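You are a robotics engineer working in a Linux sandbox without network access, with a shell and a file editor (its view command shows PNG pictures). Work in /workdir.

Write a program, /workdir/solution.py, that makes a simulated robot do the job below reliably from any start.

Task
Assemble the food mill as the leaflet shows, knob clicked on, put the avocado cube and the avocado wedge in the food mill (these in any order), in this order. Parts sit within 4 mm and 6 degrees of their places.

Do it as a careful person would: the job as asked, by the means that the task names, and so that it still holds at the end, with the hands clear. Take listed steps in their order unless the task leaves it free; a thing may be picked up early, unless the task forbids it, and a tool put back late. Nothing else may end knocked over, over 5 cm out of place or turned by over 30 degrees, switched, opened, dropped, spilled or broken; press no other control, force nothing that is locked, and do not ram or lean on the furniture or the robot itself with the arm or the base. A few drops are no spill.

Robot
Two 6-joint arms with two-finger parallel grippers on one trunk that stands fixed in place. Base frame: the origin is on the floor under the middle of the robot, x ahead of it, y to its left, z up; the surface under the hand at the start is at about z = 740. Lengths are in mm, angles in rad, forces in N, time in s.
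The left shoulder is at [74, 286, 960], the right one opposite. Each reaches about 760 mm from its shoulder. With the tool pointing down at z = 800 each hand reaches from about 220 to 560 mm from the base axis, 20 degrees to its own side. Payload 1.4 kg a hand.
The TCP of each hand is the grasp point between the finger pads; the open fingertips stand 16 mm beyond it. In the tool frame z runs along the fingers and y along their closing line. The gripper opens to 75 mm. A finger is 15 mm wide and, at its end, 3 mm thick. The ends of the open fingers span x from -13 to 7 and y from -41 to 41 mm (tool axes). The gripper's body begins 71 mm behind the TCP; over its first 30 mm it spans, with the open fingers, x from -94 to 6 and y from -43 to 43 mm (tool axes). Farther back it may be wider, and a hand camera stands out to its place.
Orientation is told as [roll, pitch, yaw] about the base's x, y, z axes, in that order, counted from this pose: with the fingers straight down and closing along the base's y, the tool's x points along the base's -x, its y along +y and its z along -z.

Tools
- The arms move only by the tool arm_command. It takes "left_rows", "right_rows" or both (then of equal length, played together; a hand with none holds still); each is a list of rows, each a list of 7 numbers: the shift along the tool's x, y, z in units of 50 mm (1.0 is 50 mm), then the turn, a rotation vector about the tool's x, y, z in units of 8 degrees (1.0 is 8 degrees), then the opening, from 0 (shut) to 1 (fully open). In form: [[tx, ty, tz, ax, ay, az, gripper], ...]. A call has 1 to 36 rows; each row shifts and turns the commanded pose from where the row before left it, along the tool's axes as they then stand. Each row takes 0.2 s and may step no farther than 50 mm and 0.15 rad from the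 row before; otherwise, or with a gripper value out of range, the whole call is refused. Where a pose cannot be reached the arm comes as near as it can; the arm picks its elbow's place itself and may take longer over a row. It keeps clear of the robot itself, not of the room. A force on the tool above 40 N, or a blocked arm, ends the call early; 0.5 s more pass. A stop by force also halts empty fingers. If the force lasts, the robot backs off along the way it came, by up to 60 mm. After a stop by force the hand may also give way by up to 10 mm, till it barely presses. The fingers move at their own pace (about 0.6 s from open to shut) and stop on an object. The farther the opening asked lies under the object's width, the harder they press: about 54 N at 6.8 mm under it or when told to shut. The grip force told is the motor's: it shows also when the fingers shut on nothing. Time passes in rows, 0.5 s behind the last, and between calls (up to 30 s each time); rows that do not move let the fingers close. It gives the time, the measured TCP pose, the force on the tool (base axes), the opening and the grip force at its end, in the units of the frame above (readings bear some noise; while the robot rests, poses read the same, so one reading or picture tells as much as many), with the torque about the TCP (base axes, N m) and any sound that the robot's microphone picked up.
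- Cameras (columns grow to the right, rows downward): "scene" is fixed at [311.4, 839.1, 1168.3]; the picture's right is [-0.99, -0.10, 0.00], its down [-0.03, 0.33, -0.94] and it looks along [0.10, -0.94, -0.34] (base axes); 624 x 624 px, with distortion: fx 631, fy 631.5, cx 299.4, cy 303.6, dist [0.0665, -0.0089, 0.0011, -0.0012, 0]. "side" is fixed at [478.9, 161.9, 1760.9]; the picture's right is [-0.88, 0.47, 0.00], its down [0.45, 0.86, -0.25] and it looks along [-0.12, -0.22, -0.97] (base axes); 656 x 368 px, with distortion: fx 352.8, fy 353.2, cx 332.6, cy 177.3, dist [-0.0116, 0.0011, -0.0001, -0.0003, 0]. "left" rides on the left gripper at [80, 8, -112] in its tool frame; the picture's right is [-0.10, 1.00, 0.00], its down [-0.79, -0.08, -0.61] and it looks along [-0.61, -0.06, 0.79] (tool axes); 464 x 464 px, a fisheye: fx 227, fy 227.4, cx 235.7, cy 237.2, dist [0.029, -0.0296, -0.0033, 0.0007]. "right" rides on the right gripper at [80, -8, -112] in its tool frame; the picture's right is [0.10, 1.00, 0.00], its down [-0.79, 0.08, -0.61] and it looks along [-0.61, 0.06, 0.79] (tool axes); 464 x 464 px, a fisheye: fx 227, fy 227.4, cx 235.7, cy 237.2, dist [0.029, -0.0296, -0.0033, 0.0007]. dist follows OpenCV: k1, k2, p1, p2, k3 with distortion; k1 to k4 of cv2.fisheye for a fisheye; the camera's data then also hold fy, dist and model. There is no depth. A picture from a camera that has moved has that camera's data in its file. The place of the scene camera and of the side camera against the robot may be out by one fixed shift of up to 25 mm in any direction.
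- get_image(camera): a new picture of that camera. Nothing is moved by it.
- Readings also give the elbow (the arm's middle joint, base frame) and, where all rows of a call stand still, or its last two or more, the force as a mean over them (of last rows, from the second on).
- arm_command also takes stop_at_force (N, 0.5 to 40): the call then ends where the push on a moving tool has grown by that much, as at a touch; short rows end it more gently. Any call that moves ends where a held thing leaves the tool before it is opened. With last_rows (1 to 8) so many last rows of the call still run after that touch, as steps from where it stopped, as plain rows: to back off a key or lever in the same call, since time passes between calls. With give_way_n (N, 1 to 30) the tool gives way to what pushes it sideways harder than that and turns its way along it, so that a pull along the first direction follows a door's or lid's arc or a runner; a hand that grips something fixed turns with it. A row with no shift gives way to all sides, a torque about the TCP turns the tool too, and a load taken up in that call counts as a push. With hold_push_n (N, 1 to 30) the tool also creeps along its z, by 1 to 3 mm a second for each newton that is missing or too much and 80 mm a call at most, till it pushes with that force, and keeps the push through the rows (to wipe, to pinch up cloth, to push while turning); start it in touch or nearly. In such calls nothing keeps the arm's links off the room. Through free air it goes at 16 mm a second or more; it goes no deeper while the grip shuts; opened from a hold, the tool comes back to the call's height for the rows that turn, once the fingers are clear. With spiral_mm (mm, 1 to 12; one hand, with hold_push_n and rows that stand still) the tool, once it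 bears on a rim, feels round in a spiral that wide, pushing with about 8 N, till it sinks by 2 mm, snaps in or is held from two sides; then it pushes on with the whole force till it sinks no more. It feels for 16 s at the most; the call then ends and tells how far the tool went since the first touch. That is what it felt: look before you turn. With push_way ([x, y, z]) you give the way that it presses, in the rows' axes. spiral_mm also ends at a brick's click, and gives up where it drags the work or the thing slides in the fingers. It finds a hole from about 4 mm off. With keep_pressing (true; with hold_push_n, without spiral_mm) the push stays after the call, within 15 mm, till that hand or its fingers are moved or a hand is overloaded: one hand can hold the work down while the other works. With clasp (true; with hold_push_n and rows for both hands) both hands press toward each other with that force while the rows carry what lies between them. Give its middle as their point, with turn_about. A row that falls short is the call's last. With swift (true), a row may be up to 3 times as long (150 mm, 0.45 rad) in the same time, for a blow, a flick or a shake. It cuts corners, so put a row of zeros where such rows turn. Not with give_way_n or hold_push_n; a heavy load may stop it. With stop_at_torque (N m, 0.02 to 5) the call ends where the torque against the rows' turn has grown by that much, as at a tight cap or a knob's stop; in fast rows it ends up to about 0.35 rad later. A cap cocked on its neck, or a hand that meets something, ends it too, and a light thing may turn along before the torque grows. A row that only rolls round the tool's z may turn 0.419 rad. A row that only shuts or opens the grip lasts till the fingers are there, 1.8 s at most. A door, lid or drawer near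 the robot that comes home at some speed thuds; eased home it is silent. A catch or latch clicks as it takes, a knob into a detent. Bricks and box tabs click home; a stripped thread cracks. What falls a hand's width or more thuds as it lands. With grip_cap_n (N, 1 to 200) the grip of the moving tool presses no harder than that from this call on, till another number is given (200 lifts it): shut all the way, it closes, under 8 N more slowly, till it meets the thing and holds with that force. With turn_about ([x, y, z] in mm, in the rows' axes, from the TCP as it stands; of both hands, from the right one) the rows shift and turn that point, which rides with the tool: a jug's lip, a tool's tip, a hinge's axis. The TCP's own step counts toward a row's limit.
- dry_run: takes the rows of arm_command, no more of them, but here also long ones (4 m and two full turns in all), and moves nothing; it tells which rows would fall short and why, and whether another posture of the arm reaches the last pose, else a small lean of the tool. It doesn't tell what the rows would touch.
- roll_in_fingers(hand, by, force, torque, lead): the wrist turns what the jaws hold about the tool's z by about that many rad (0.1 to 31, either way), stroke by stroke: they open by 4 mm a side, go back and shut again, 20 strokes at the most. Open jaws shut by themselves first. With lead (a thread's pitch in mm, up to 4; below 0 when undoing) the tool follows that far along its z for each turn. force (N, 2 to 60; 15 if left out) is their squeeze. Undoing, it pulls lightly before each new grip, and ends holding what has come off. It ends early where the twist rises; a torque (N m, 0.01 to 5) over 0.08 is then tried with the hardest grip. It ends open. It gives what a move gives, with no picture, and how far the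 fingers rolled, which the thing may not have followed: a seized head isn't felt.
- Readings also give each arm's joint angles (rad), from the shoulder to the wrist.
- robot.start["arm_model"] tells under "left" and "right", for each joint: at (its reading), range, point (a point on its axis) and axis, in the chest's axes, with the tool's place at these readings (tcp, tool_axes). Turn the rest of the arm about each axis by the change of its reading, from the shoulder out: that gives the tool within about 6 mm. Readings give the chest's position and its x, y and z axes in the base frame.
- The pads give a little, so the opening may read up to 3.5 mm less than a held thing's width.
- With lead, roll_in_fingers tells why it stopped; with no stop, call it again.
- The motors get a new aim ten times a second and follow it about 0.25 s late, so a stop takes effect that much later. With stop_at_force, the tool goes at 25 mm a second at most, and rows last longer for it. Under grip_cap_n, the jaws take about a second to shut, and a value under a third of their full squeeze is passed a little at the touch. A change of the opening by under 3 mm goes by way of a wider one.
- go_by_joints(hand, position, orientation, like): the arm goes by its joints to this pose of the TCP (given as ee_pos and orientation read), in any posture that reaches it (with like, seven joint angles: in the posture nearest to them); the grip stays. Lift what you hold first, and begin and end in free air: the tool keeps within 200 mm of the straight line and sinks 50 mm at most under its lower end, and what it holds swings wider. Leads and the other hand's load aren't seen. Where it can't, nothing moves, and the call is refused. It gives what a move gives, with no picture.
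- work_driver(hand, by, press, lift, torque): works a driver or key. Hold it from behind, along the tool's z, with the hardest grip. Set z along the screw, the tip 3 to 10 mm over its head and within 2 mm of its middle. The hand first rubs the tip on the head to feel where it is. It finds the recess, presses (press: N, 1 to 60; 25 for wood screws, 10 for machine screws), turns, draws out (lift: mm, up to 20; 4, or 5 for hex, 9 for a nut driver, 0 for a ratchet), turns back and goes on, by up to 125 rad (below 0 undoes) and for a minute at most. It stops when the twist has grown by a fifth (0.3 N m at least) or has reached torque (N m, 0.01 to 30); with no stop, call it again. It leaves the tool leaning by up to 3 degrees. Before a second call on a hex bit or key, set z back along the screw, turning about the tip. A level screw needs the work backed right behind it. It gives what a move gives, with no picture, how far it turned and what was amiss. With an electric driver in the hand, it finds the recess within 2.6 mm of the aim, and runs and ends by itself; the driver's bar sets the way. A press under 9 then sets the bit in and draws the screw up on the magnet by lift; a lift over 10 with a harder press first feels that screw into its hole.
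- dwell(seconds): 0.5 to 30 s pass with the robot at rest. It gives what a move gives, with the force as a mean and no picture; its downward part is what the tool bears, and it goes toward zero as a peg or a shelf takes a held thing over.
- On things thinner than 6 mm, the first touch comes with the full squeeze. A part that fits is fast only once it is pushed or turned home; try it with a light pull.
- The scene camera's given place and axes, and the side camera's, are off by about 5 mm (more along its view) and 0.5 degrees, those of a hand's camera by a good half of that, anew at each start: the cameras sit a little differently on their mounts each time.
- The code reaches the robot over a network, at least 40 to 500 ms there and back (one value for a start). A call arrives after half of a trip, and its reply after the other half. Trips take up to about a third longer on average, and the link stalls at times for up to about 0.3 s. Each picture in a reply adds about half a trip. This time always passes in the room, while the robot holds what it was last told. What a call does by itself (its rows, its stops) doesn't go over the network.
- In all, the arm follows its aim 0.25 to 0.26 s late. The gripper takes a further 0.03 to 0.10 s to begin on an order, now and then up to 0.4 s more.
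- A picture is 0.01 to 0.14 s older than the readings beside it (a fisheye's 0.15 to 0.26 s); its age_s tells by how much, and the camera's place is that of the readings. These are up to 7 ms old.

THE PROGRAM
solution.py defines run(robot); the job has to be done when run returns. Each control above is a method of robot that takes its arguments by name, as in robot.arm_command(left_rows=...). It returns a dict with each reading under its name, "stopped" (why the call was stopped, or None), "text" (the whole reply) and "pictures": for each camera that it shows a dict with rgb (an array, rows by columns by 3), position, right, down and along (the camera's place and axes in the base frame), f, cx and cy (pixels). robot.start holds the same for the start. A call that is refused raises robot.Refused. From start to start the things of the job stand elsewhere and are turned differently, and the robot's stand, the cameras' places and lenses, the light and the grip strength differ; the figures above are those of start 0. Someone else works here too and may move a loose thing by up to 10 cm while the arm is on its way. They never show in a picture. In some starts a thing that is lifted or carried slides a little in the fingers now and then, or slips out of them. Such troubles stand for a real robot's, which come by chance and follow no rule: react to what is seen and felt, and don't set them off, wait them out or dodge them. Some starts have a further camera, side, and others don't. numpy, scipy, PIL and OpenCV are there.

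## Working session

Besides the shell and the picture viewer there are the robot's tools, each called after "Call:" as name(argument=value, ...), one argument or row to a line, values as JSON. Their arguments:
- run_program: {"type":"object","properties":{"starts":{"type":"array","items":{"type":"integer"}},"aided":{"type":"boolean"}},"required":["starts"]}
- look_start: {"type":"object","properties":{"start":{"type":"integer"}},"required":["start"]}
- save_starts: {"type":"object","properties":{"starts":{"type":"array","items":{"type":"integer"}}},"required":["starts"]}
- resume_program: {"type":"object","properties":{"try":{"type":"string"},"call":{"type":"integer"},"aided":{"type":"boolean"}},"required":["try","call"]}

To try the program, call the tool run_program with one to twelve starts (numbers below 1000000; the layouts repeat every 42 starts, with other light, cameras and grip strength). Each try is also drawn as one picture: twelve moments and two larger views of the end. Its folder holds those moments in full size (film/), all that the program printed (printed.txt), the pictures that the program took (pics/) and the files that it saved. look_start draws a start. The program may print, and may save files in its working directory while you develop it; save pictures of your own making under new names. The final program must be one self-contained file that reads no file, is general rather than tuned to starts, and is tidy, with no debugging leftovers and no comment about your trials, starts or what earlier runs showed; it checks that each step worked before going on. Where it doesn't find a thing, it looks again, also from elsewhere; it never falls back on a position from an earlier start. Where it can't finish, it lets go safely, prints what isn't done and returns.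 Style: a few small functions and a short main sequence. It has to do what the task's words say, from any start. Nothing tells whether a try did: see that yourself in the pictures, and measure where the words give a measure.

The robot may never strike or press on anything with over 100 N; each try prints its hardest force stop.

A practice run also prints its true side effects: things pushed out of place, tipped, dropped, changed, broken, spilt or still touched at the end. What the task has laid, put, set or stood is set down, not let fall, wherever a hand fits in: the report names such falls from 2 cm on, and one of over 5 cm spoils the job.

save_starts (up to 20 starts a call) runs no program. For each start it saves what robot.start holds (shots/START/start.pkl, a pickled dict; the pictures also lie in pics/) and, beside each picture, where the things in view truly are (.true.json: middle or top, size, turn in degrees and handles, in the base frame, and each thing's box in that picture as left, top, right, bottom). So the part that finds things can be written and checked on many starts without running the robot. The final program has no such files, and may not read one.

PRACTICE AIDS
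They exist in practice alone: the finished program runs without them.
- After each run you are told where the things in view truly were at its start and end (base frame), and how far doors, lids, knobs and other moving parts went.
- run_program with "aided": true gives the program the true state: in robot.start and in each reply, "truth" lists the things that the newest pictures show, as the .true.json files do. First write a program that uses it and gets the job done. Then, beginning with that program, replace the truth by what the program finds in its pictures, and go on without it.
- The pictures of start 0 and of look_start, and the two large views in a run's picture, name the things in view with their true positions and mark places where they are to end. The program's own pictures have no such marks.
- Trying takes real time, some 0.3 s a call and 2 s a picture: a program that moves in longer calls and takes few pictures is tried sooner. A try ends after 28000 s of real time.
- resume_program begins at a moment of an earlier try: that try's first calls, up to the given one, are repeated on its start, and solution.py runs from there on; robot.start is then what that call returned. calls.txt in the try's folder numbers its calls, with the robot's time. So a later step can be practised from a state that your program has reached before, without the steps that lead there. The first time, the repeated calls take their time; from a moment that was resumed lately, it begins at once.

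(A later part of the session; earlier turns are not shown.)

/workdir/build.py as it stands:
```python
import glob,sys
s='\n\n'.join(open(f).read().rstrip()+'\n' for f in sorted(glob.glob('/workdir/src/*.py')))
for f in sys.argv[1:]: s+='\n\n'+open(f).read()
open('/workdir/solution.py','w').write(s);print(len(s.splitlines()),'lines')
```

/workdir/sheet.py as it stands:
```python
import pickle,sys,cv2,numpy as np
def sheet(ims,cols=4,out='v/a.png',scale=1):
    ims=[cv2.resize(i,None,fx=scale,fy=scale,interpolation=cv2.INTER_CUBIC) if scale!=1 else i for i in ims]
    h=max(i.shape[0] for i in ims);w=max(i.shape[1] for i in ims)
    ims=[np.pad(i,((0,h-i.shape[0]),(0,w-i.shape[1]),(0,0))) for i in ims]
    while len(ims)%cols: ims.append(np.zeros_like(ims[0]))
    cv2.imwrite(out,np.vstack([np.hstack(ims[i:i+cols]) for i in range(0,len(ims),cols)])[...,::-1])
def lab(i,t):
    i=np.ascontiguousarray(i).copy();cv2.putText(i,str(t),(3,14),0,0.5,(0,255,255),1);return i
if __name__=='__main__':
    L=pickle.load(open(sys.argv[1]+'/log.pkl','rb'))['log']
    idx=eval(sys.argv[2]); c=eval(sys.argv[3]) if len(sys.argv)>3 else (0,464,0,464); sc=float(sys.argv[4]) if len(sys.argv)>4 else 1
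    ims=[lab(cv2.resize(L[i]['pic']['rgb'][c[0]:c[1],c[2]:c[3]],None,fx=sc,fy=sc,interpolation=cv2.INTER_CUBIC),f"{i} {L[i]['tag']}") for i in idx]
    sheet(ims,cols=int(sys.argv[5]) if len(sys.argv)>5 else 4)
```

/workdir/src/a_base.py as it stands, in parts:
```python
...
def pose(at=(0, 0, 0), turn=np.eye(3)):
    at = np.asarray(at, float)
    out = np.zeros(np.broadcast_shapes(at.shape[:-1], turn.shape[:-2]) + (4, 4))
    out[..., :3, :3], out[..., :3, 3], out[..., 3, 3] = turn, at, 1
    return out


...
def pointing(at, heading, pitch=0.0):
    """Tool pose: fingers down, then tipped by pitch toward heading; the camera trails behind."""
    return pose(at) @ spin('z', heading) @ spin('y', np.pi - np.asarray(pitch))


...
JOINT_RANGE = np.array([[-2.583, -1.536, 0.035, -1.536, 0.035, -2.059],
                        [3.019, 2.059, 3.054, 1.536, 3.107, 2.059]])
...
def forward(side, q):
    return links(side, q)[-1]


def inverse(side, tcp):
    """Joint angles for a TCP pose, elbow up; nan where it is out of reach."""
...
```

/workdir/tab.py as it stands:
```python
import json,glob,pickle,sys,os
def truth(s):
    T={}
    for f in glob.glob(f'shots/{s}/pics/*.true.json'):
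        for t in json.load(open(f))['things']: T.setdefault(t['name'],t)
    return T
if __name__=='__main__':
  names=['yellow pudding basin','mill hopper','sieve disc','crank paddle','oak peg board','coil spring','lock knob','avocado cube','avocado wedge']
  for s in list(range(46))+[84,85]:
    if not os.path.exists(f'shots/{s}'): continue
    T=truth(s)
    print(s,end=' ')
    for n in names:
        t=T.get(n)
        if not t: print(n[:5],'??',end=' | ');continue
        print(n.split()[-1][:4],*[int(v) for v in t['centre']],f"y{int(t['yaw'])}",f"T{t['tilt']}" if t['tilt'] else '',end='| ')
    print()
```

Call:
run_program(
  starts=[2,4],
)

```text
start 2: the program crashed; ended at 149 s after 95 calls; force stops 0; side effects: none; picture: runs/009_start2/film.png
truly, at the start (base frame, mm): yellow pudding basin middle [491.0, 20.0, 776.0], turned -92.0 degrees; mill hopper middle [432.0, 249.0, 774.0], turned 108.0 degrees; sieve disc middle [580.0, -140.0, 793.0], turned -90.0 degrees; crank paddle middle [461.0, -186.0, 800.0], turned 5.0 degrees; coil spring middle [267.0, -219.0, 754.0], turned 11.0 degrees; lock knob middle [257.0, -138.0, 749.0], turned 74.0 degrees; avocado cube middle [325.0, -273.0, 756.0], turned 120.0 degrees; food mill top [444.0, 213.0, 765.0], turned 18.0 degrees; avocado wedge middle [291.0, -226.0, 756.0], turned 132.0 degrees; blue tasting dish middle [308.0, -250.0, 744.0], turned 126.0 degrees; oak peg board middle [453.0, -214.0, 757.0], turned -85.0 degrees; condensed milk tin middle [347.0, -375.0, 773.0], turned -90.0 degrees; sprinkles jar middle [432.0, -375.0, 777.0], turned -90.0 degrees; chocolate tub middle [557.0, -297.0, 767.0], turned -90.0 degrees; vanilla bottle middle [510.0, -383.0, 781.0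], turned -90.0 degrees; wafer box middle [590.0, -383.0, 780.0], turned -90.0 degrees
truly, at the end (base frame, mm): yellow pudding basin middle [491.0, 20.0, 776.0], turned -92.0 degrees; mill hopper middle [432.0, 249.0, 774.0], turned 108.0 degrees; sieve disc middle [580.0, -140.0, 793.0], turned -90.0 degrees; crank paddle middle [461.0, -186.0, 800.0], turned 5.0 degrees; coil spring middle [267.0, -219.0, 754.0], turned 11.0 degrees; lock knob middle [257.0, -138.0, 749.0], turned 74.0 degrees; avocado cube middle [325.0, -273.0, 756.0], turned 120.0 degrees; food mill top [444.0, 213.0, 765.0], turned 18.0 degrees; avocado wedge middle [291.0, -226.0, 756.0], turned 132.0 degrees; oak peg board middle [453.0, -214.0, 757.0], turned -85.0 degrees; churn bridge middle [555.0, 533.0, 759.0], turned 0.0 degrees; bridge rest middle [555.0, 533.0, 747.0], turned 0.0 degrees; blue tasting dish middle [308.0, -250.0, 744.0], turned 126.0 degrees; can lid middle [480.0, 620.0, 752.0], turned -90.0 degrees
  r = _umath_linalg.det(a, signature=signature)
Traceback (most recent call last):
  File "solution.py", line 549, in run
    a.send(forward(1,q+c+d*np.r_[.5,1,1,np.linspace(1,0,n+1),0,0][:,None]));log(f'rep{amp},{n}')
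    ~~~~~~^^^^^^^^^^^^^^^^^^^^^^^^^^^^^^^^^^^^^^^^^^^^^^^^^^^^^^^^^^^^^^^^^
  File "solution.py", line 520, in send
    self.read(self.robot.arm_command(**{self.name + '_rows': self.rows(part)}, **how))
                                                             ~~~~~~~~~^^^^^^
  File "solution.py", line 514, in rows
    steps = six(inv(np.array([self.aim, *aims[:-1]])) @ aims) / [50, 50, 50, 8, 8, 8]
            ~~~^^^^^^^^^^^^^^^^^^^^^^^^^^^^^^^^^^^^^^^^^^^^^^
  File "solution.py", line 485, in six
    turn = Rotation.from_matrix(frame[..., :3, :3].reshape(-1, 3, 3)).as_rotvec().reshape(frame.shape[:-2] + (3,))
           ~~~~~~~~~~~~~~~~~~~~^^^^^^^^^^^^^^^^^^^^^^^^^^^^^^^^^^^^^^
  File "scipy/spatial/transform/_rotation.pyx", line 1159, in scipy.spatial.transform._rotation.Rotation.from_matrix
numpy.linalg.LinAlgError: SVD did not converge

start 4: the program crashed; ended at 145 s after 95 calls; force stops 0; side effects: none; picture: runs/009_start4/film.png
truly, at the start (base frame, mm): yellow pudding basin middle [556.0, 130.0, 776.0], turned -179.0 degrees; mill hopper middle [496.0, 347.0, 774.0], turned 97.0 degrees; sieve disc middle [583.0, -14.0, 793.0], turned -82.0 degrees; crank paddle middle [343.0, -10.0, 767.0], turned 33.0 degrees; coil spring middle [492.0, -166.0, 750.0], turned -147.0 degrees; lock knob middle [470.0, 14.0, 761.0], turned 36.0 degrees; avocado cube middle [361.0, 131.0, 756.0], turned -172.0 degrees; food mill top [500.0, 310.0, 765.0], turned 7.0 degrees; avocado wedge middle [305.0, 117.0, 756.0], turned -160.0 degrees; blue tasting dish middle [333.0, 124.0, 744.0], turned -166.0 degrees; condensed milk tin middle [347.0, -275.0, 773.0], turned -90.0 degrees; oak peg board middle [461.0, -58.0, 757.0], turned -95.0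 degrees; sprinkles jar middle [432.0, -275.0, 777.0], turned -90.0 degrees; vanilla bottle middle [510.0, -283.0, 781.0], turned -90.0 degrees; chocolate tub middle [557.0, -197.0, 767.0], turned -90.0 degrees; brown carton left bottom flap middle [360.0, -415.0, 748.0], turned to 0.0 degrees (shut 90.0, open 0.0)
truly, at the end (base frame, mm): yellow pudding basin middle [556.0, 130.0, 776.0], turned -179.0 degrees; mill hopper middle [496.0, 347.0, 774.0], turned 97.0 degrees; sieve disc middle [583.0, -14.0, 793.0], turned -82.0 degrees; crank paddle middle [343.0, -10.0, 767.0], turned 33.0 degrees; coil spring middle [492.0, -166.0, 750.0], turned -147.0 degrees; lock knob middle [470.0, 14.0, 761.0], turned 36.0 degrees; avocado cube middle [361.0, 131.0, 756.0], turned -172.0 degrees; food mill top [500.0, 310.0, 765.0], turned 7.0 degrees; avocado wedge middle [305.0, 117.0, 756.0], turned -160.0 degrees; blue tasting dish middle [333.0, 124.0, 744.0], turned -166.0 degrees; oak peg board middle [461.0, -58.0, 757.0], turned -95.0 degrees; chocolate tub middle [557.0, -197.0, 767.0], turned -90.0 degrees; condensed milk tin middle [347.0, -275.0, 773.0], turned -90.0 degrees; sprinkles jar middle [432.0, -275.0, 777.0], turned -90.0 degrees; vanilla bottle middle [510.0, -283.0, 781.0], turned -90.0 degrees; food mill leaflet middle [764.0, 178.0, 873.0], turned -85.0 degrees
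truly, parts that move: brown carton left bottom flap turns from 90 (shut) to 0 (open) degrees: 0 at the start, 0 to 0 on the way, 0 at the end
  r = _umath_linalg.det(a, signature=signature)
Traceback (most recent call last):
  File "solution.py", line 549, in run
    a.send(forward(1,q+c+d*np.r_[.5,1,1,np.linspace(1,0,n+1),0,0][:,None]));log(f'rep{amp},{n}')
    ~~~~~~^^^^^^^^^^^^^^^^^^^^^^^^^^^^^^^^^^^^^^^^^^^^^^^^^^^^^^^^^^^^^^^^^
  File "solution.py", line 520, in send
    self.read(self.robot.arm_command(**{self.name + '_rows': self.rows(part)}, **how))
                                                             ~~~~~~~~~^^^^^^
  File "solution.py", line 514, in rows
    steps = six(inv(np.array([self.aim, *aims[:-1]])) @ aims) / [50, 50, 50, 8, 8, 8]
            ~~~^^^^^^^^^^^^^^^^^^^^^^^^^^^^^^^^^^^^^^^^^^^^^^
  File "solution.py", line 485, in six
    turn = Rotation.from_matrix(frame[..., :3, :3].reshape(-1, 3, 3)).as_rotvec().reshape(frame.shape[:-2] + (3,))
           ~~~~~~~~~~~~~~~~~~~~^^^^^^^^^^^^^^^^^^^^^^^^^^^^^^^^^^^^^^
  File "scipy/spatial/transform/_rotation.pyx", line 1159, in scipy.spatial.transform._rotation.Rotation.from_matrix
numpy.linalg.LinAlgError: SVD did not converge
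```

```bash
cd /workdir; cat > t1.py <<'E'
from dev import *
from tab import truth
def ok(side,T,m=0.05):
    q=inverse(side,T);return (q>JOINT_RANGE[0]+m).all(-1)&(q<JOINT_RANGE[1]-m).all(-1)&(q[...,3]<1.42)&(q[...,2]>.6)
H=np.radians(np.arange(-180,180,15));P=np.radians(np.arange(-30,91,10))
for xy in ([319,31],[354,123],[353,-87],[450,0],[520,-89],[556,130],[577,-11]):
    print(xy)
    for p in P:
        row=''
        for side in (1,-1):
          for zs in ([860,900],[870,955]):
            T=[pointing([*xy,z],H,p) for z in zs]
            row+=''.join('#' if o else '.' for o in ok(side,T[0])&ok(side,T[1]))+' '
        print(f'{np.degrees(p):4.0f}',row)
E
python3 t1.py
```

```text
[319, 31]
 -30 .......####..........### .......###............## .####.........####...... .###...........###...... 
 -20 ........###..........### ........##............## .#####.......#####...... .###...........###...... 
 -10 ........####........#### ........##............## .#######...#######...... .####.........####...... 
   0 ........################ ........##............## .#################...... .#################...... 
  10 ........################ ..........############.. ..###############....... ..###############....... 
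  20 .........##############. ..........############.. ..###############....... ...#############........ 
  30 .........##############. ..........############.. ..##############........ ...#############........ 
  40 ..........############.. ..........############.. ...#############........ ....###########......... 
  50 ..........############.. ...........##########... ...#############........ ....###########......... 
  60 ..........############.. ...........##########... ....###########......... ....###########......... 
  70 ...........##########... ...........##########... ....###########......... ....##########.......... 
  80 ...........##########... ...........##########... .....###...###.......... .....####.####.......... 
  90 ........................ ........................ ........................ ........................ 
[354, 123]
 -30 ........#..............# ........#..............# ..####.........####..... ..###...........###..... 
 -20 ........#..............# ........................ ..#####.......#####..... ..####.........####..... 
 -10 ........#..............# ........................ ..#################..... ..#####.......#####..... 
   0 ........................ ........................ ..#################..... ..#################..... 
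  10 ........................ ........................ ...###############...... ...###############...... 
  20 ............########.... ........................ ...###############...... ...###############...... 
  30 ...........##########... ............########.... ...##############....... ....#############....... 
  40 ...........##########... ............#########... ....#############....... ....############........ 
  50 ...........##########... ...........##########... ....############........ .....###########........ 
  60 ...........##########... ...........##########... .....###########........ .....###########........ 
  70 ...........##########... ...........##########... .....##########......... .....##########......... 
  80 ...........##########... ...........##########... ......###...###......... ......###...###......... 
  90 ............###...###... ............###..####... ........................ ........................ 
[353, -87]
 -30 ......####.........##### ......###............### .##............##....... .#..............#....... 
 -20 ......#####........####. ......####..........###. .##............##....... .#..............#....... 
 -10 .......################. .......####........####. .##............##....... ........................ 
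   0 .......################. .......################. .##............##....... ........................ 
  10 .......################. .......################. ....##########.......... ........................ 
  20 .......###############.. ........##############.. ...############......... .....########........... 
  30 ........##############.. .........############... ...############......... ....##########.......... 
  40 ........#############... .........############... ...############......... ....##########.......... 
  50 .........############... .........############... ...###########.......... ....##########.......... 
  60 .........############... ..........##########.... ....##########.......... ....##########.......... 
  70 ..........##########.... ..........##########.... ....##########.......... ....##########.......... 
  80 ..........###...####.... ..........####..####.... ....##########.......... ....##########.......... 
  90 ........................ ........................ .....##....##........... .....##....##........... 
[450, 0]
 -30 .......##............##. .......#..............#. ..##............##...... ..#..............#...... 
 -20 .......##............##. .......#..............#. ..##............##...... ..#..............#...... 
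 -10 .......##............##. ........................ ..##............##...... ........................ 
   0 .......#..............#. ........................ ..#..............#...... ........................ 
  10 ...........#......#..... ........................ ......#......#.......... ........................ 
  20 ..........##########.... ...........########..... .....##########......... ......########.......... 
  30 ..........###########... ..........##########.... ....###########......... .....##########......... 
  40 ..........##########.... ..........##########.... .....##########......... .....##########......... 
  50 ..........##########.... ..........##########.... .....##########......... .....##########......... 
  60 ..........##########.... ..........##########.... .....##########......... .....##########......... 
  70 ..........##########.... ..........##########.... .....##########......... .....##########......... 
  80 ..........##########.... ..........##########.... .....##########......... .....##########......... 
  90 ...........##....##..... ...........##....##..... ......##....##.......... ......##....##.......... 
[520, -89]
 -30 ......##.............#.. ......#..............#.. ........................ ........................ 
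 -20 ......#..............#.. ......#................. ........................ ........................ 
 -10 ......#..............#.. ........................ ........................ ........................ 
   0 ........................ ........................ ........................ ........................ 
  10 ........................ ........................ ........................ ........................ 
  20 .........##########..... ............####........ ........................ ........................ 
  30 .........##########..... ..........########...... ........................ ........................ 
  40 .........##########..... .........##########..... ........####............ .........#.............. 
  50 .........##########..... .........##########..... ......#######........... .......######........... 
  60 .........##########..... .........##########..... ......########.......... ......#######........... 
  70 .........##########..... .........##########..... ......########.......... ......########.......... 
  80 .........##########..... .........##########..... .....#########.......... .....#########.......... 
  90 ..........##....###..... ..........###..####..... .....#########.......... .....#########.......... 
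[556, 130]
 -30 ........................ ........................ ...#..............##.... ...#...............#.... 
 -20 ........................ ........................ ...#..............#..... ........................ 
 -10 ........................ ........................ ...#.................... ........................ 
   0 ........................ ........................ ........................ ........................ 
  10 ........................ ........................ ........................ ........................ 
  20 ........................ ........................ ........######.......... ........................ 
  30 ........................ ........................ .......#########........ ........#######......... 
  40 ........................ ........................ ......##########........ .......########......... 
  50 ..............###....... ........................ ......##########........ .......#########........ 
  60 ............######...... .............#####...... ......##########........ ......##########........ 
  70 ............#######..... ............######...... ......##########........ ......##########........ 
  80 ...........########..... ...........########..... ......##########........ ......##########........ 
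  90 ...........########..... ...........########..... .......###..####........ .......#########........ 
[577, -11]
 -30 ........................ ........................ ........................ ........................ 
 -20 ........................ ........................ ........................ ........................ 
 -10 ........................ ........................ ........................ ........................ 
   0 ........................ ........................ ........................ ........................ 
  10 ........................ ........................ ........................ ........................ 
  20 ........................ ........................ ........................ ........................ 
  30 ........................ ........................ ........................ ........................ 
  40 ............#####....... .............###........ ........#####........... ..........#............. 
  50 ...........#######...... ...........#######...... .......#######.......... ........#####........... 
  60 ..........#########..... ...........#######...... .......#######.......... .......#######.......... 
  70 ..........#########..... ..........#########..... ......#########......... ......#########......... 
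  80 ..........#########..... ..........#########..... ......#########......... ......#########......... 
  90 ..........#########..... ..........#########..... ......#########......... ......#########......... 
```

```bash
cd /workdir; sed -i 's/for P,h,p in .*/for P,h,p in (([450,0,930],.6,.55),([340,-40,930],.8,0.3),([520,-70,930],.4,.7)):/' x3.py; python3 build.py x3.py; python3 -c "
from dev import *
for P,h,p in (([450,0,930],.6,.55),([340,-40,930],.8,0.3),([520,-70,930],.4,.7)): print(inverse(1,pointing(P,h,p)),inverse(1,pose([0,0,20])@pointing(P,h,p)))"; (sleep 45; ps aux --sort=-%cpu | head -5 > /tmp/ps.txt) > /dev/null 2>&1 &
```

```text
562 lines
[0.66 0.53 1.4  0.66 1.6  0.05] [0.66 0.52 1.33 0.74 1.6  0.05]
[ 0.75  0.32  1.64  0.88  1.56 -0.05] [ 0.75  0.31  1.57  0.96  1.56 -0.05]
[0.47 0.5  1.51 0.43 1.62 0.06] [0.47 0.49 1.45 0.51 1.62 0.06]
```

Call:
run_program(
  starts=[2,0],
  aided=true,
)

```text
start 2: the program ran to its end; ended at 434 s after 280 calls; force stops 0; side effects: none; picture: runs/010_start2/film.png
truly, at the start (base frame, mm): yellow pudding basin middle [491.0, 20.0, 776.0], turned -92.0 degrees; mill hopper middle [432.0, 249.0, 774.0], turned 108.0 degrees; sieve disc middle [580.0, -140.0, 793.0], turned -90.0 degrees; crank paddle middle [461.0, -186.0, 800.0], turned 5.0 degrees; coil spring middle [267.0, -219.0, 754.0], turned 11.0 degrees; lock knob middle [257.0, -138.0, 749.0], turned 74.0 degrees; avocado cube middle [325.0, -273.0, 756.0], turned 120.0 degrees; food mill top [444.0, 213.0, 765.0], turned 18.0 degrees; avocado wedge middle [291.0, -226.0, 756.0], turned 132.0 degrees; blue tasting dish middle [308.0, -250.0, 744.0], turned 126.0 degrees; oak peg board middle [453.0, -214.0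, 757.0], turned -85.0 degrees; condensed milk tin middle [347.0, -375.0, 773.0], turned -90.0 degrees; sprinkles jar middle [432.0, -375.0, 777.0], turned -90.0 degrees; chocolate tub middle [557.0, -297.0, 767.0], turned -90.0 degrees; vanilla bottle middle [510.0, -383.0, 781.0], turned -90.0 degrees; wafer box middle [590.0, -383.0, 780.0], turned -90.0 degrees
truly, at the end (base frame, mm): yellow pudding basin middle [491.0, 20.0, 776.0], turned -92.0 degrees; mill hopper middle [432.0, 249.0, 774.0], turned 108.0 degrees; sieve disc middle [580.0, -140.0, 793.0], turned -90.0 degrees; crank paddle middle [461.0, -186.0, 800.0], turned 5.0 degrees; coil spring middle [267.0, -219.0, 754.0], turned 11.0 degrees; lock knob middle [257.0, -138.0, 749.0], turned 74.0 degrees; avocado cube middle [325.0, -273.0, 756.0], turned 120.0 degrees; food mill top [444.0, 213.0, 765.0], turned 18.0 degrees; avocado wedge middle [291.0, -226.0, 756.0], turned 132.0 degrees; oak peg board middle [453.0, -214.0, 757.0], turned -85.0 degrees; food mill leaflet middle [767.0, -116.0, 873.0], turned -99.0 degrees; chocolate tub middle [557.0, -297.0, 767.0], turned -90.0 degrees; blue tasting dish middle [308.0, -250.0, 744.0], turned 126.0 degrees; vanilla bottle middle [510.0, -383.0, 781.0], turned -90.0 degrees; sprinkles jar middle [432.0, -375.0, 777.0], turned -90.0 degrees; wafer box middle [590.0, -383.0, 780.0], turned -90.0 degrees

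start 0: the program ran to its end; ended at 443 s after 280 calls; force stops 0; side effects: none; picture: runs/010_start0/film.png
truly, at the start (base frame, mm): yellow pudding basin middle [426.0, 0.0, 776.0], turned -91.0 degrees; mill hopper middle [434.0, 218.0, 774.0], turned 78.0 degrees; sieve disc middle [549.0, -183.0, 793.0], turned 20.0 degrees; crank paddle middle [407.0, -229.0, 773.0], turned 118.0 degrees; coil spring middle [194.0, -115.0, 750.0], turned -92.0 degrees; lock knob middle [312.0, 49.0, 749.0], turned 48.0 degrees; avocado cube middle [266.0, -282.0, 756.0], turned 87.0 degrees; food mill top [426.0, 181.0, 765.0], turned -12.0 degrees; avocado wedge middle [264.0, -224.0, 756.0], turned 99.0 degrees; blue tasting dish middle [265.0, -253.0, 744.0], turned 93.0 degrees; oak peg board middle [400.0, -172.0, 757.0], turned -90.0 degrees; condensed milk tin middle [297.0, -375.0, 773.0], turned -90.0 degrees; sprinkles jar middle [382.0, -375.0, 777.0], turned -90.0 degrees; chocolate tub middle [507.0, -297.0, 767.0], turned -90.0 degrees; vanilla bottle middle [460.0, -383.0, 781.0], turned -90.0 degrees; wafer box middle [540.0, -383.0, 780.0], turned -90.0 degrees
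truly, at the end (base frame, mm): yellow pudding basin middle [426.0, 0.0, 776.0], turned -91.0 degrees; mill hopper middle [434.0, 218.0, 774.0], turned 78.0 degrees; sieve disc middle [549.0, -183.0, 793.0], turned 20.0 degrees; crank paddle middle [407.0, -229.0, 773.0], turned 118.0 degrees; coil spring middle [194.0, -115.0, 750.0], turned -92.0 degrees; lock knob middle [312.0, 49.0, 749.0], turned 48.0 degrees; avocado cube middle [266.0, -282.0, 756.0], turned 87.0 degrees; food mill top [426.0, 181.0, 765.0], turned -12.0 degrees; avocado wedge middle [264.0, -224.0, 756.0], turned 99.0 degrees; oak peg board middle [400.0, -172.0, 757.0], turned -90.0 degrees; food mill leaflet middle [743.0, 45.0, 873.0], turned -97.0 degrees; chocolate tub middle [507.0, -297.0, 767.0], turned -90.0 degrees; wafer box middle [540.0, -383.0, 780.0], turned -90.0 degrees; vanilla bottle middle [460.0, -383.0, 781.0], turned -90.0 degrees; churn bridge middle [505.0, 533.0, 759.0], turned 0.0 degrees; blue tasting dish middle [265.0, -253.0, 744.0], turned 93.0 degrees
```

```bash
cd /workdir; cat /tmp/ps.txt | cut -c1-150; cat > t1.py <<'E'
from dev import *
for s in (2,0):
  L=pickle.load(open(f'runs/010_start{s}/lag.pkl','rb'))
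  row=''
  for i,l in enumerate(L[:len(L)//3*2 if s==2 else len(L)//3]):
    tag,c,q=l[:3]
    if tag.startswith('rep'): print(tag,(forward(1,q)-forward(1,l[5]))[:3,3],np.degrees(q-c))
    elif tag.startswith('down'): print(tag,(forward(1,q)-forward(1,c))[:3,3],np.degrees(q-c),l[3])
    elif s==2 and i<100 and tag!='go': print(tag,forward(1,q)[:3,3]-forward(1,c)[:3,3],np.degrees(q-c))
E
python3 t1.py
```

```text
USER       PID %CPU %MEM    VSZ   RSS TTY      STAT START   TIME COMMAND
rep1.5,4 [-1.   0.4  5.3] [ 0.18 -0.77  0.17  0.04  0.27  0.19]
rep1.5,4 [-0.7  1.8  4.5] [ 0.34 -0.12 -0.78  0.76  0.44  0.33]
rep1.5,4 [ 0.4 -1.  -0.9] [ 0.16 -0.33 -0.2   0.2   0.25  0.18]
rep1.5,4 [ 1.1 -1.6 -1.7] [-0.04 -0.22 -0.2   0.13 -0.06  0.15]
rep1.5,4 [-0.7 -0.2  1.5] [ 0.18 -0.65  0.21 -0.1   0.53  0.23]
rep1.5,10 [-1.3  1.2  2.5] [ 0.21 -0.44  0.23 -0.12  0.11  0.31]
rep1.5,10 [-1.3 -0.2  2.6] [ 0.2  -0.78  0.78 -0.49  0.45  0.3 ]
rep1.5,10 [ 0.6  1.7 -0.2] [ 0.27 -0.22 -0.12  0.07  0.3   0.27]
rep1.5,10 [ 1.3  0.6 -0.5] [ 0.08 -0.35  0.19 -0.23  0.15  0.1 ]
rep1.5,10 [-2.6 -0.2 -0.6] [ 0.32 -0.57  0.57 -0.08  0.43  0.41]
rep0.8,4 [-1.3  0.5  0.3] [ 0.13 -0.23  0.3  -0.13  0.05  0.26]
rep0.8,4 [-2.7  0.5 -1. ] [ 0.34 -0.23  0.52 -0.09  0.43  0.54]
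rep0.8,4 [ 1.2 -0.3  3.4] [ 0.22 -0.65  0.59 -0.32  0.4   0.42]
rep0.8,4 [1.5 0.5 1.7] [ 0.2  -0.4   0.57 -0.51  0.15  0.31]
rep0.8,4 [-0.   0.9  0.6] [ 0.24 -0.19  0.07 -0.11 -0.01  0.25]
down [-0.9  0.8 -4.3] [ 0.12  0.38  0.26 -0.24 -0.08 -0.08] [1.5, 0.9, -1.1]
down [-0.5  0.3 -2.5] [ 0.05  0.36 -0.12  0.16 -0.06 -0.04] [1.8, 1.5, 0.1]
down [-0.8  0.7 -2. ] [ 0.11  0.3  -0.13  0.17 -0.02  0.01] [1.8, 0.1, 1.1]
down [-0.1  0.7 -1.5] [ 0.06  0.32 -0.23  0.14 -0.04 -0.04] [1.3, 0.0, 1.1]
down [-0.3  0.9 -1.9] [ 0.1   0.22  0.06 -0.16 -0.01 -0.01] [1.4, 1.0, -0.3]
down [-0.1  0.6 -0.8] [ 0.05  0.19 -0.15  0.07 -0.04 -0.05] [1.2, 0.8, 0.9]
down [-0.8  0.1 -1.4] [ 0.05  0.21 -0.12  0.25 -0.05 -0.04] [1.0, 1.4, 0.4]
down [-0.5  0.6 -1.1] [ 0.09  0.12  0.02 -0.03 -0.02 -0.02] [1.0, 0.3, 0.0]
down [0.  0.3 0.1] [ 0.02  0.04 -0.08  0.04 -0.05 -0.08] [0.8, 0.6, 0.7]
down [-0.3  0.7  0.5] [ 0.08  0.03 -0.16  0.13 -0.02 -0.03] [-0.4, 0.7, -0.1]
down [0.2 0.8 1.7] [ 0.06 -0.   -0.35  0.23 -0.02 -0.05] [-0.2, 0.5, 0.4]
down [-0.7  0.7  0. ] [ 0.12 -0.13  0.24 -0.22  0.01 -0.  ] [0.1, 0.2, 0.1]
down [-0.4  0.4  0.5] [ 0.06 -0.13  0.13 -0.11 -0.02 -0.05] [-0.7, 0.6, 0.6]
down [-0.1  1.1  1.3] [ 0.11 -0.06 -0.15  0.04  0.01 -0.01] [0.2, -1.1, 0.7]
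downq [-0.5  0.9  0.1] [ 0.12 -0.07  0.12 -0.17  0.01  0.  ] [0.5, -0.3, 0.1]
downq [-0.6  0.9  1.4] [ 0.13 -0.13 -0.08  0.1   0.01  0.01] [-0.3, -0.1, 0.6]
downq [-0.2  1.7  1.7] [ 0.17 -0.01 -0.31  0.15 -0.02 -0.06] [0.6, -0.4, 2.0]
downq [0.3 1.8 1.5] [ 0.15  0.   -0.25 -0.04  0.04  0.02] [0.1, 0.6, 1.9]
downq [0.8 1.5 2.2] [ 0.08  0.02 -0.44  0.13 -0.   -0.04] [0.0, -0.5, 2.1]
downq [-0.3  1.1  1.2] [ 0.12 -0.   -0.26  0.2   0.01  0.01] [0.5, 0.3, 0.8]
ax0 [-0.7  1.  -1.6] [ 0.13  0.27 -0.14  0.09 -0.03 -0.03]
ax0 [-1.   0.8 -1.5] [ 0.14  0.19 -0.03  0.07 -0.03 -0.02]
ax0 [-1.2  1.  -1.8] [ 0.17  0.19  0.03  0.   -0.01  0.01]
ax0 [-1.5  0.8 -1.8] [ 0.18  0.11  0.16 -0.04 -0.01  0.01]
ax0 [-1.2  1.3 -2.2] [ 0.2   0.25  0.03 -0.06  0.    0.03]
ax0 [-1.6  1.3 -2.1] [ 0.23  0.18  0.13 -0.08  0.02  0.06]
ax0 [-1.5  1.5 -1.4] [ 0.27  0.    0.32 -0.31  0.14  0.23]
ax0 [-0.   1.6 -0.9] [ 0.16  0.17 -0.01 -0.27  0.06  0.08]
ax0 [-0.5  1.7 -0.8] [ 0.21  0.09  0.09 -0.29  0.08  0.13]
ax0 [-0.9  1.6 -0.8] [ 0.23 -0.    0.23 -0.34  0.1   0.14]
ax0 [-0.2  2.2 -0. ] [ 0.24  0.13 -0.14 -0.16  0.1   0.15]
ax0 [-0.6  2.3 -0. ] [ 0.28  0.07 -0.05 -0.19  0.12  0.18]
ax0 [-0.1  2.3 -0. ] [ 0.24  0.16 -0.19 -0.14  0.1   0.15]
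ax0 [ 0.4  2.3 -0. ] [ 0.2   0.25 -0.33 -0.09  0.08  0.12]
ax0 [ 0.9  2.2 -0. ] [ 0.15  0.33 -0.45 -0.05  0.06  0.07]
ax0 [ 0.9  2.3 -0.7] [ 0.15  0.42 -0.45 -0.08  0.03  0.03]
ax0 [ 1.4  2.3 -0.7] [ 0.11  0.51 -0.59 -0.03  0.   -0.  ]
ax0 [ 0.9  1.8 -1.8] [ 0.1   0.59 -0.54  0.07 -0.01 -0.01]
ax0 [ 1.4  1.8 -1.8] [ 0.06  0.68 -0.68  0.12 -0.04 -0.05]
ax0 [ 1.6  1.2 -2.7] [-0.02  0.86 -0.84  0.32 -0.09 -0.11]
ax0 [ 1.2  1.3 -3.4] [ 0.05  0.89 -0.74  0.25 -0.   -0.14]
ax0 [ 1.7  1.1 -4. ] [-0.    0.98 -0.74  0.17  0.03 -0.09]
ax0 [ 1.4 -0.3 -4.5] [-0.12  0.85 -0.46  0.13 -0.03 -0.19]
ax0 [ 0.4  0.2 -4.7] [-0.01  0.74 -0.25  0.02 -0.03 -0.18]
ax0 [ 1.   0.3 -4.7] [-0.04  0.77 -0.25 -0.12 -0.05 -0.22]
ax0 [ 0.9 -0.  -4.9] [-0.07  0.81 -0.31  0.01 -0.06 -0.24]
ax0 [ 0.7 -0.3 -5.5] [-0.08  0.76 -0.09 -0.16 -0.07 -0.25]
ax0 [ 1.2 -0.3 -5.5] [-0.12  0.85 -0.23 -0.11 -0.09 -0.28]
ax1 [ 0.9 -0.5 -5.4] [-0.16  0.76 -0.11 -0.15 -0.23 -0.32]
ax1 [ 0.7 -0.8 -5.4] [-0.17  0.68  0.01 -0.19 -0.24 -0.33]
ax1 [ 0.3 -0.8 -5.5] [-0.14  0.62  0.14 -0.25 -0.22 -0.3 ]
ax1 [-0.1 -0.8 -5.4] [-0.15  0.53  0.24 -0.28 -0.34 -0.31]
ax1 [-0.  -1.3 -5.4] [-0.21  0.48  0.32 -0.31 -0.37 -0.36]
ax1 [-0.9 -0.8 -5.1] [-0.09  0.38  0.42 -0.29 -0.31 -0.26]
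ax1 [-0.9 -0.9 -4.9] [-0.1   0.26  0.59 -0.47 -0.31 -0.27]
ax1 [-0.9 -1.3 -4.9] [-0.14  0.2   0.68 -0.5  -0.33 -0.3 ]
ax1 [-0.2 -0.2 -3.2] [-0.1   0.16  0.45 -0.52 -0.35 -0.27]
ax1 [ 0.4 -0.2 -2. ] [-0.15  0.02  0.48 -0.63 -0.36 -0.23]
ax1 [ 0.2 -0.3 -2.2] [-0.12  0.08  0.39 -0.49 -0.3  -0.2 ]
ax1 [ 0.3 -0.8 -2.2] [-0.18 -0.07  0.67 -0.73 -0.32 -0.25]
ax1 [ 0.3 -0.3 -2.1] [-0.13 -0.01  0.54 -0.67 -0.29 -0.21]
ax1 [ 0.7 -0.3 -2.1] [-0.16  0.11  0.33 -0.52 -0.28 -0.18]
ax1 [ 0.6  0.3 -2.1] [-0.09  0.18  0.23 -0.48 -0.28 -0.18]
ax1 [ 0.7  0.7 -2.1] [-0.07  0.21  0.21 -0.54 -0.26 -0.06]
ax1 [ 0.9  1.  -2.1] [-0.05  0.29  0.09 -0.5  -0.25 -0.05]
ax1 [ 0.9  1.5 -2.1] [-0.    0.36 -0.03 -0.46 -0.22 -0.01]
ax1 [ 0.8  1.3 -3. ] [-0.03  0.54 -0.18 -0.26 -0.28 -0.07]
ax1 [ 0.8  1.7 -3. ] [ 0.01  0.6  -0.27 -0.22 -0.26 -0.03]
ax1 [ 1.  2. -3.] [ 0.04  0.68 -0.4  -0.18 -0.18  0.09]
ax1 [ 0.3  1.7 -3.7] [ 0.06  0.64 -0.21 -0.21 -0.18  0.11]
ax1 [ 0.1  1.9 -4. ] [ 0.1   0.69 -0.25 -0.17 -0.16  0.14]
ax1 [ 0.2  2.3 -4. ] [ 0.13  0.77 -0.36 -0.13 -0.15  0.17]
ax1 [-0.6  2.  -4.8] [ 0.16  0.71 -0.13 -0.19 -0.14  0.2 ]
ax1 [ 0.2  1.7 -3.8] [ 0.11  0.68 -0.27 -0.12 -0.07  0.1 ]
ax1 [-0.3  1.  -4.1] [ 0.07  0.6  -0.12 -0.08 -0.1   0.08]
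ax1 [-0.3  1.5 -4.2] [ 0.13  0.67 -0.21 -0.07 -0.07  0.12]
rep1.5,4 [-0.   0.6  2. ] [ 0.16 -0.3  -0.02 -0.04  0.26  0.16]
rep1.5,4 [0.5 0.9 1.2] [ 0.12 -0.2   0.04 -0.25  0.26  0.34]
rep1.5,4 [ 0.3 -0.   0.6] [ 0.14 -0.12 -0.21 -0.03  0.33  0.19]
rep1.5,4 [-1.2 -0.3  0.5] [ 0.21 -0.35  0.11 -0.06  0.29  0.43]
rep1.5,4 [ 1.   0.9 -0.5] [ 0.21 -0.04 -0.19 -0.07  0.24  0.26]
rep1.5,10 [0.1 1.3 1. ] [ 0.36 -0.   -0.2   0.01  0.6   0.29]
rep1.5,10 [ 0.9  1.4 -0.2] [ 0.26  0.23 -0.25 -0.12  0.53  0.25]
rep1.5,10 [0.1 0.8 0.5] [ 0.24  0.36 -0.54  0.05  0.29  0.23]
rep1.5,10 [-1.   0.5 -0.7] [ 0.27  0.24 -0.1  -0.2   0.19  0.26]
rep1.5,10 [ 1.  -0.9 -0.5] [ 0.12  0.38 -0.19 -0.15  0.3   0.23]
rep0.8,4 [ 1.3  1.9 -0.1] [ 0.13  0.17 -0.17 -0.36  0.27  0.57]
rep0.8,4 [1.1 1.9 0.6] [ 0.17  0.17 -0.33 -0.14  0.24  0.28]
rep0.8,4 [ 0.5 -1.5 -2.1] [ 0.06  0.3  -0.04 -0.33  0.43  0.11]
rep0.8,4 [ 0.6 -1.3  0.3] [ 0.01  0.01 -0.17 -0.19  0.34  0.24]
rep0.8,4 [-1.   1.3 -0.2] [ 0.26  0.1  -0.26 -0.15  0.37  0.31]
down [ 0.6  1.2 -2.5] [ 0.08  0.59 -0.25 -0.06  0.02  0.02] [0.5, 0.9, 1.1]
down [ 0.7  1.2 -1.3] [ 0.06  0.48 -0.36  0.05  0.01  0.  ] [0.5, 1.6, 1.4]
down [ 0.8  1.  -0.9] [ 0.03  0.46 -0.43  0.14 -0.03 -0.14] [0.3, 0.9, -0.2]
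down [1.5 1.5 0.4] [ 0.01  0.51 -0.78  0.33 -0.01 -0.04] [0.2, 1.5, 0.5]
down [1.2 0.9 0.3] [-0.02  0.43 -0.65  0.34 -0.05 -0.19] [0.1, 0.2, 0.4]
down [1.3 0.3 0.1] [-0.05  0.35 -0.51  0.26  0.05 -0.21] [0.4, 1.0, 1.0]
down [0.9 0.4 0.7] [ 0.    0.29 -0.55  0.38  0.07 -0.16] [0.9, -0.1, 1.1]
down [1.1 0.3 0.3] [-0.03  0.31 -0.5   0.3   0.06 -0.19] [0.2, -1.5, 1.0]
down [1.  0.5 1.5] [-0.    0.18 -0.59  0.4   0.06 -0.16] [0.5, -0.9, 0.9]
down [0.6 0.7 1.1] [ 0.06  0.16 -0.47  0.3   0.05 -0.22] [2.0, 1.5, 1.9]
down [1.1 0.3 1.2] [-0.04  0.07 -0.36  0.17  0.05 -0.2 ] [-0.1, 0.2, 0.0]
down [1.1 0.5 2. ] [-0.01  0.07 -0.54  0.35  0.05 -0.18] [0.3, 0.4, 0.5]
down [1.5 0.5 1.5] [-0.06  0.05 -0.38  0.1   0.03 -0.22] [0.0, 0.5, 1.7]
down [1.3 0.6 1. ] [-0.02  0.15 -0.42  0.15  0.05 -0.18] [-0.6, 0.0, 0.7]
downq [1.3 0.3 0.9] [-0.06  0.11 -0.34  0.11  0.04 -0.22] [-0.3, 1.3, 0.8]
downq [1.4 0.4 1.7] [-0.06  0.1  -0.52  0.3   0.04 -0.22] [-0.2, -0.5, 0.5]
downq [2.1 0.6 1.6] [-0.11  0.24 -0.69  0.33  0.03 -0.26] [-0.2, 1.4, 0.0]
downq [2.7 1.  2.2] [-0.12  0.37 -0.99  0.51  0.02 -0.28] [-0.1, 0.3, 0.0]
downq [2.6 0.7 2.2] [-0.15  0.3  -0.91  0.49  0.01 -0.3 ] [-0.1, -0.3, 1.1]
downq [2.2 0.7 2.2] [-0.1   0.24 -0.82  0.47  0.03 -0.26] [-0.2, 0.3, 1.0]
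rep1.5,4 [-1.2  2.1  3.5] [ 0.42 -0.25 -0.33  0.32  0.56  0.5 ]
rep1.5,4 [-0.7  2.   1.8] [ 0.35 -0.03 -0.32  0.19  0.42  0.29]
rep1.5,4 [-1.3 -0.9  1.7] [ 0.38 -0.49  0.03  0.26  0.53  0.46]
rep1.5,4 [-1.2 -0.3  2.4] [ 0.43 -0.51 -0.06  0.26  0.5   0.4 ]
rep1.5,4 [ 0.9 -1.7 -1. ] [ 0.06 -0.58  0.27 -0.03  0.06  0.33]
rep1.5,10 [-2.1  1.8  3.2] [ 0.44 -0.61  0.35 -0.17  0.52  0.6 ]
rep1.5,10 [-1.8  0.9  1.4] [ 0.29 -0.13 -0.17  0.43  0.29  0.2 ]
rep1.5,10 [0.7 0.9 1.9] [ 0.34 -0.17 -0.43  0.45  0.36  0.28]
rep1.5,10 [-0.5 -0.3 -0.6] [ 0.22 -0.41  0.47 -0.11  0.06  0.28]
rep1.5,10 [2.  0.5 3.2] [ 0.15 -0.56  0.17 -0.23  0.21  0.45]
rep0.8,4 [-1.5  2.1  2.4] [ 0.36 -0.19 -0.21  0.24  0.29  0.45]
rep0.8,4 [-1.5  0.8  1.1] [ 0.26 -0.28  0.22 -0.04  0.28  0.17]
rep0.8,4 [0.1 1.3 1.5] [ 0.43 -0.47  0.3  -0.32  0.55  0.54]
rep0.8,4 [0.1 0.7 2.4] [ 0.27 -0.49  0.1   0.    0.16  0.31]
rep0.8,4 [-0.  -0.1 -2. ] [ 0.33 -0.44  0.47 -0.41  0.37  0.27]
down [-0.2  1.  -0.3] [ 0.17  0.4  -0.64  0.54  0.18 -0.04] [-0.5, 0.0, 0.6]
down [-1.1  0.6 -0.6] [ 0.19  0.38 -0.63  0.77  0.12 -0.12] [0.7, 0.9, 0.9]
down [-0.6  0.1 -0.3] [ 0.09  0.29 -0.51  0.63  0.08 -0.11] [1.1, 0.1, 0.2]
down [-1.3  1.1 -0.9] [ 0.23  0.31 -0.41  0.51  0.09 -0.08] [1.0, 0.5, 0.6]
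down [-0.2 -0.2 -0.5] [ 0.04  0.32 -0.52  0.6   0.11 -0.05] [-2.5, -2.2, 0.0]
down [-1.2 -0.2 -0.6] [ 0.12  0.24 -0.41  0.69  0.15 -0.07] [0.6, -0.9, 1.1]
down [-1.   0.5  0.3] [ 0.16  0.25 -0.59  0.75  0.12 -0.05] [0.6, 0.7, 1.4]
down [-1.   1.   0.5] [ 0.21  0.27 -0.64  0.73  0.14 -0.  ] [0.0, 0.2, 0.0]
down [-0.3  1.1  1. ] [ 0.17  0.4  -0.96  0.91  0.12 -0.04] [0.3, 0.0, 0.1]
down [ 0.2  1.4 -0.8] [ 0.18  0.43 -0.53  0.29  0.2  -0.03] [1.6, 2.1, 1.2]
down [-0.4  1.  -1.1] [ 0.16  0.41 -0.51  0.44  0.12 -0.04] [1.6, 1.6, 1.7]
down [-0.8  1.2 -0.2] [ 0.24  0.19 -0.31  0.3   0.23  0.02] [0.0, 0.7, 0.3]
down [0.4 2.4 1.3] [ 0.25  0.38 -0.89  0.52  0.18  0.02] [0.6, -0.7, 0.8]
down [-0.6  1.3 -0.2] [ 0.24  0.19 -0.29  0.23  0.23  0.01] [0.4, 0.0, 0.6]
downq [-0.5  1.1 -0.1] [ 0.21  0.18 -0.29  0.24  0.21 -0.01] [0.7, 0.4, 0.9]
downq [0.  1.3 1.2] [ 0.19  0.15 -0.51  0.37  0.21 -0.03] [0.1, 0.7, 0.4]
downq [0.1 1.3 2. ] [ 0.18  0.08 -0.57  0.44  0.21  0.05] [0.2, 1.0, 0.7]
downq [-0.1  1.8  1.4] [ 0.23  0.09 -0.42  0.23  0.18 -0.  ] [0.6, 0.5, 0.1]
downq [0.  1.9 2.3] [ 0.23  0.08 -0.62  0.43  0.18  0.  ] [-0.6, 0.3, 0.9]
downq [0.  1.2 2. ] [ 0.2  -0.   -0.42  0.32  0.28  0.07] [-0.9, -0.7, 1.1]
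```

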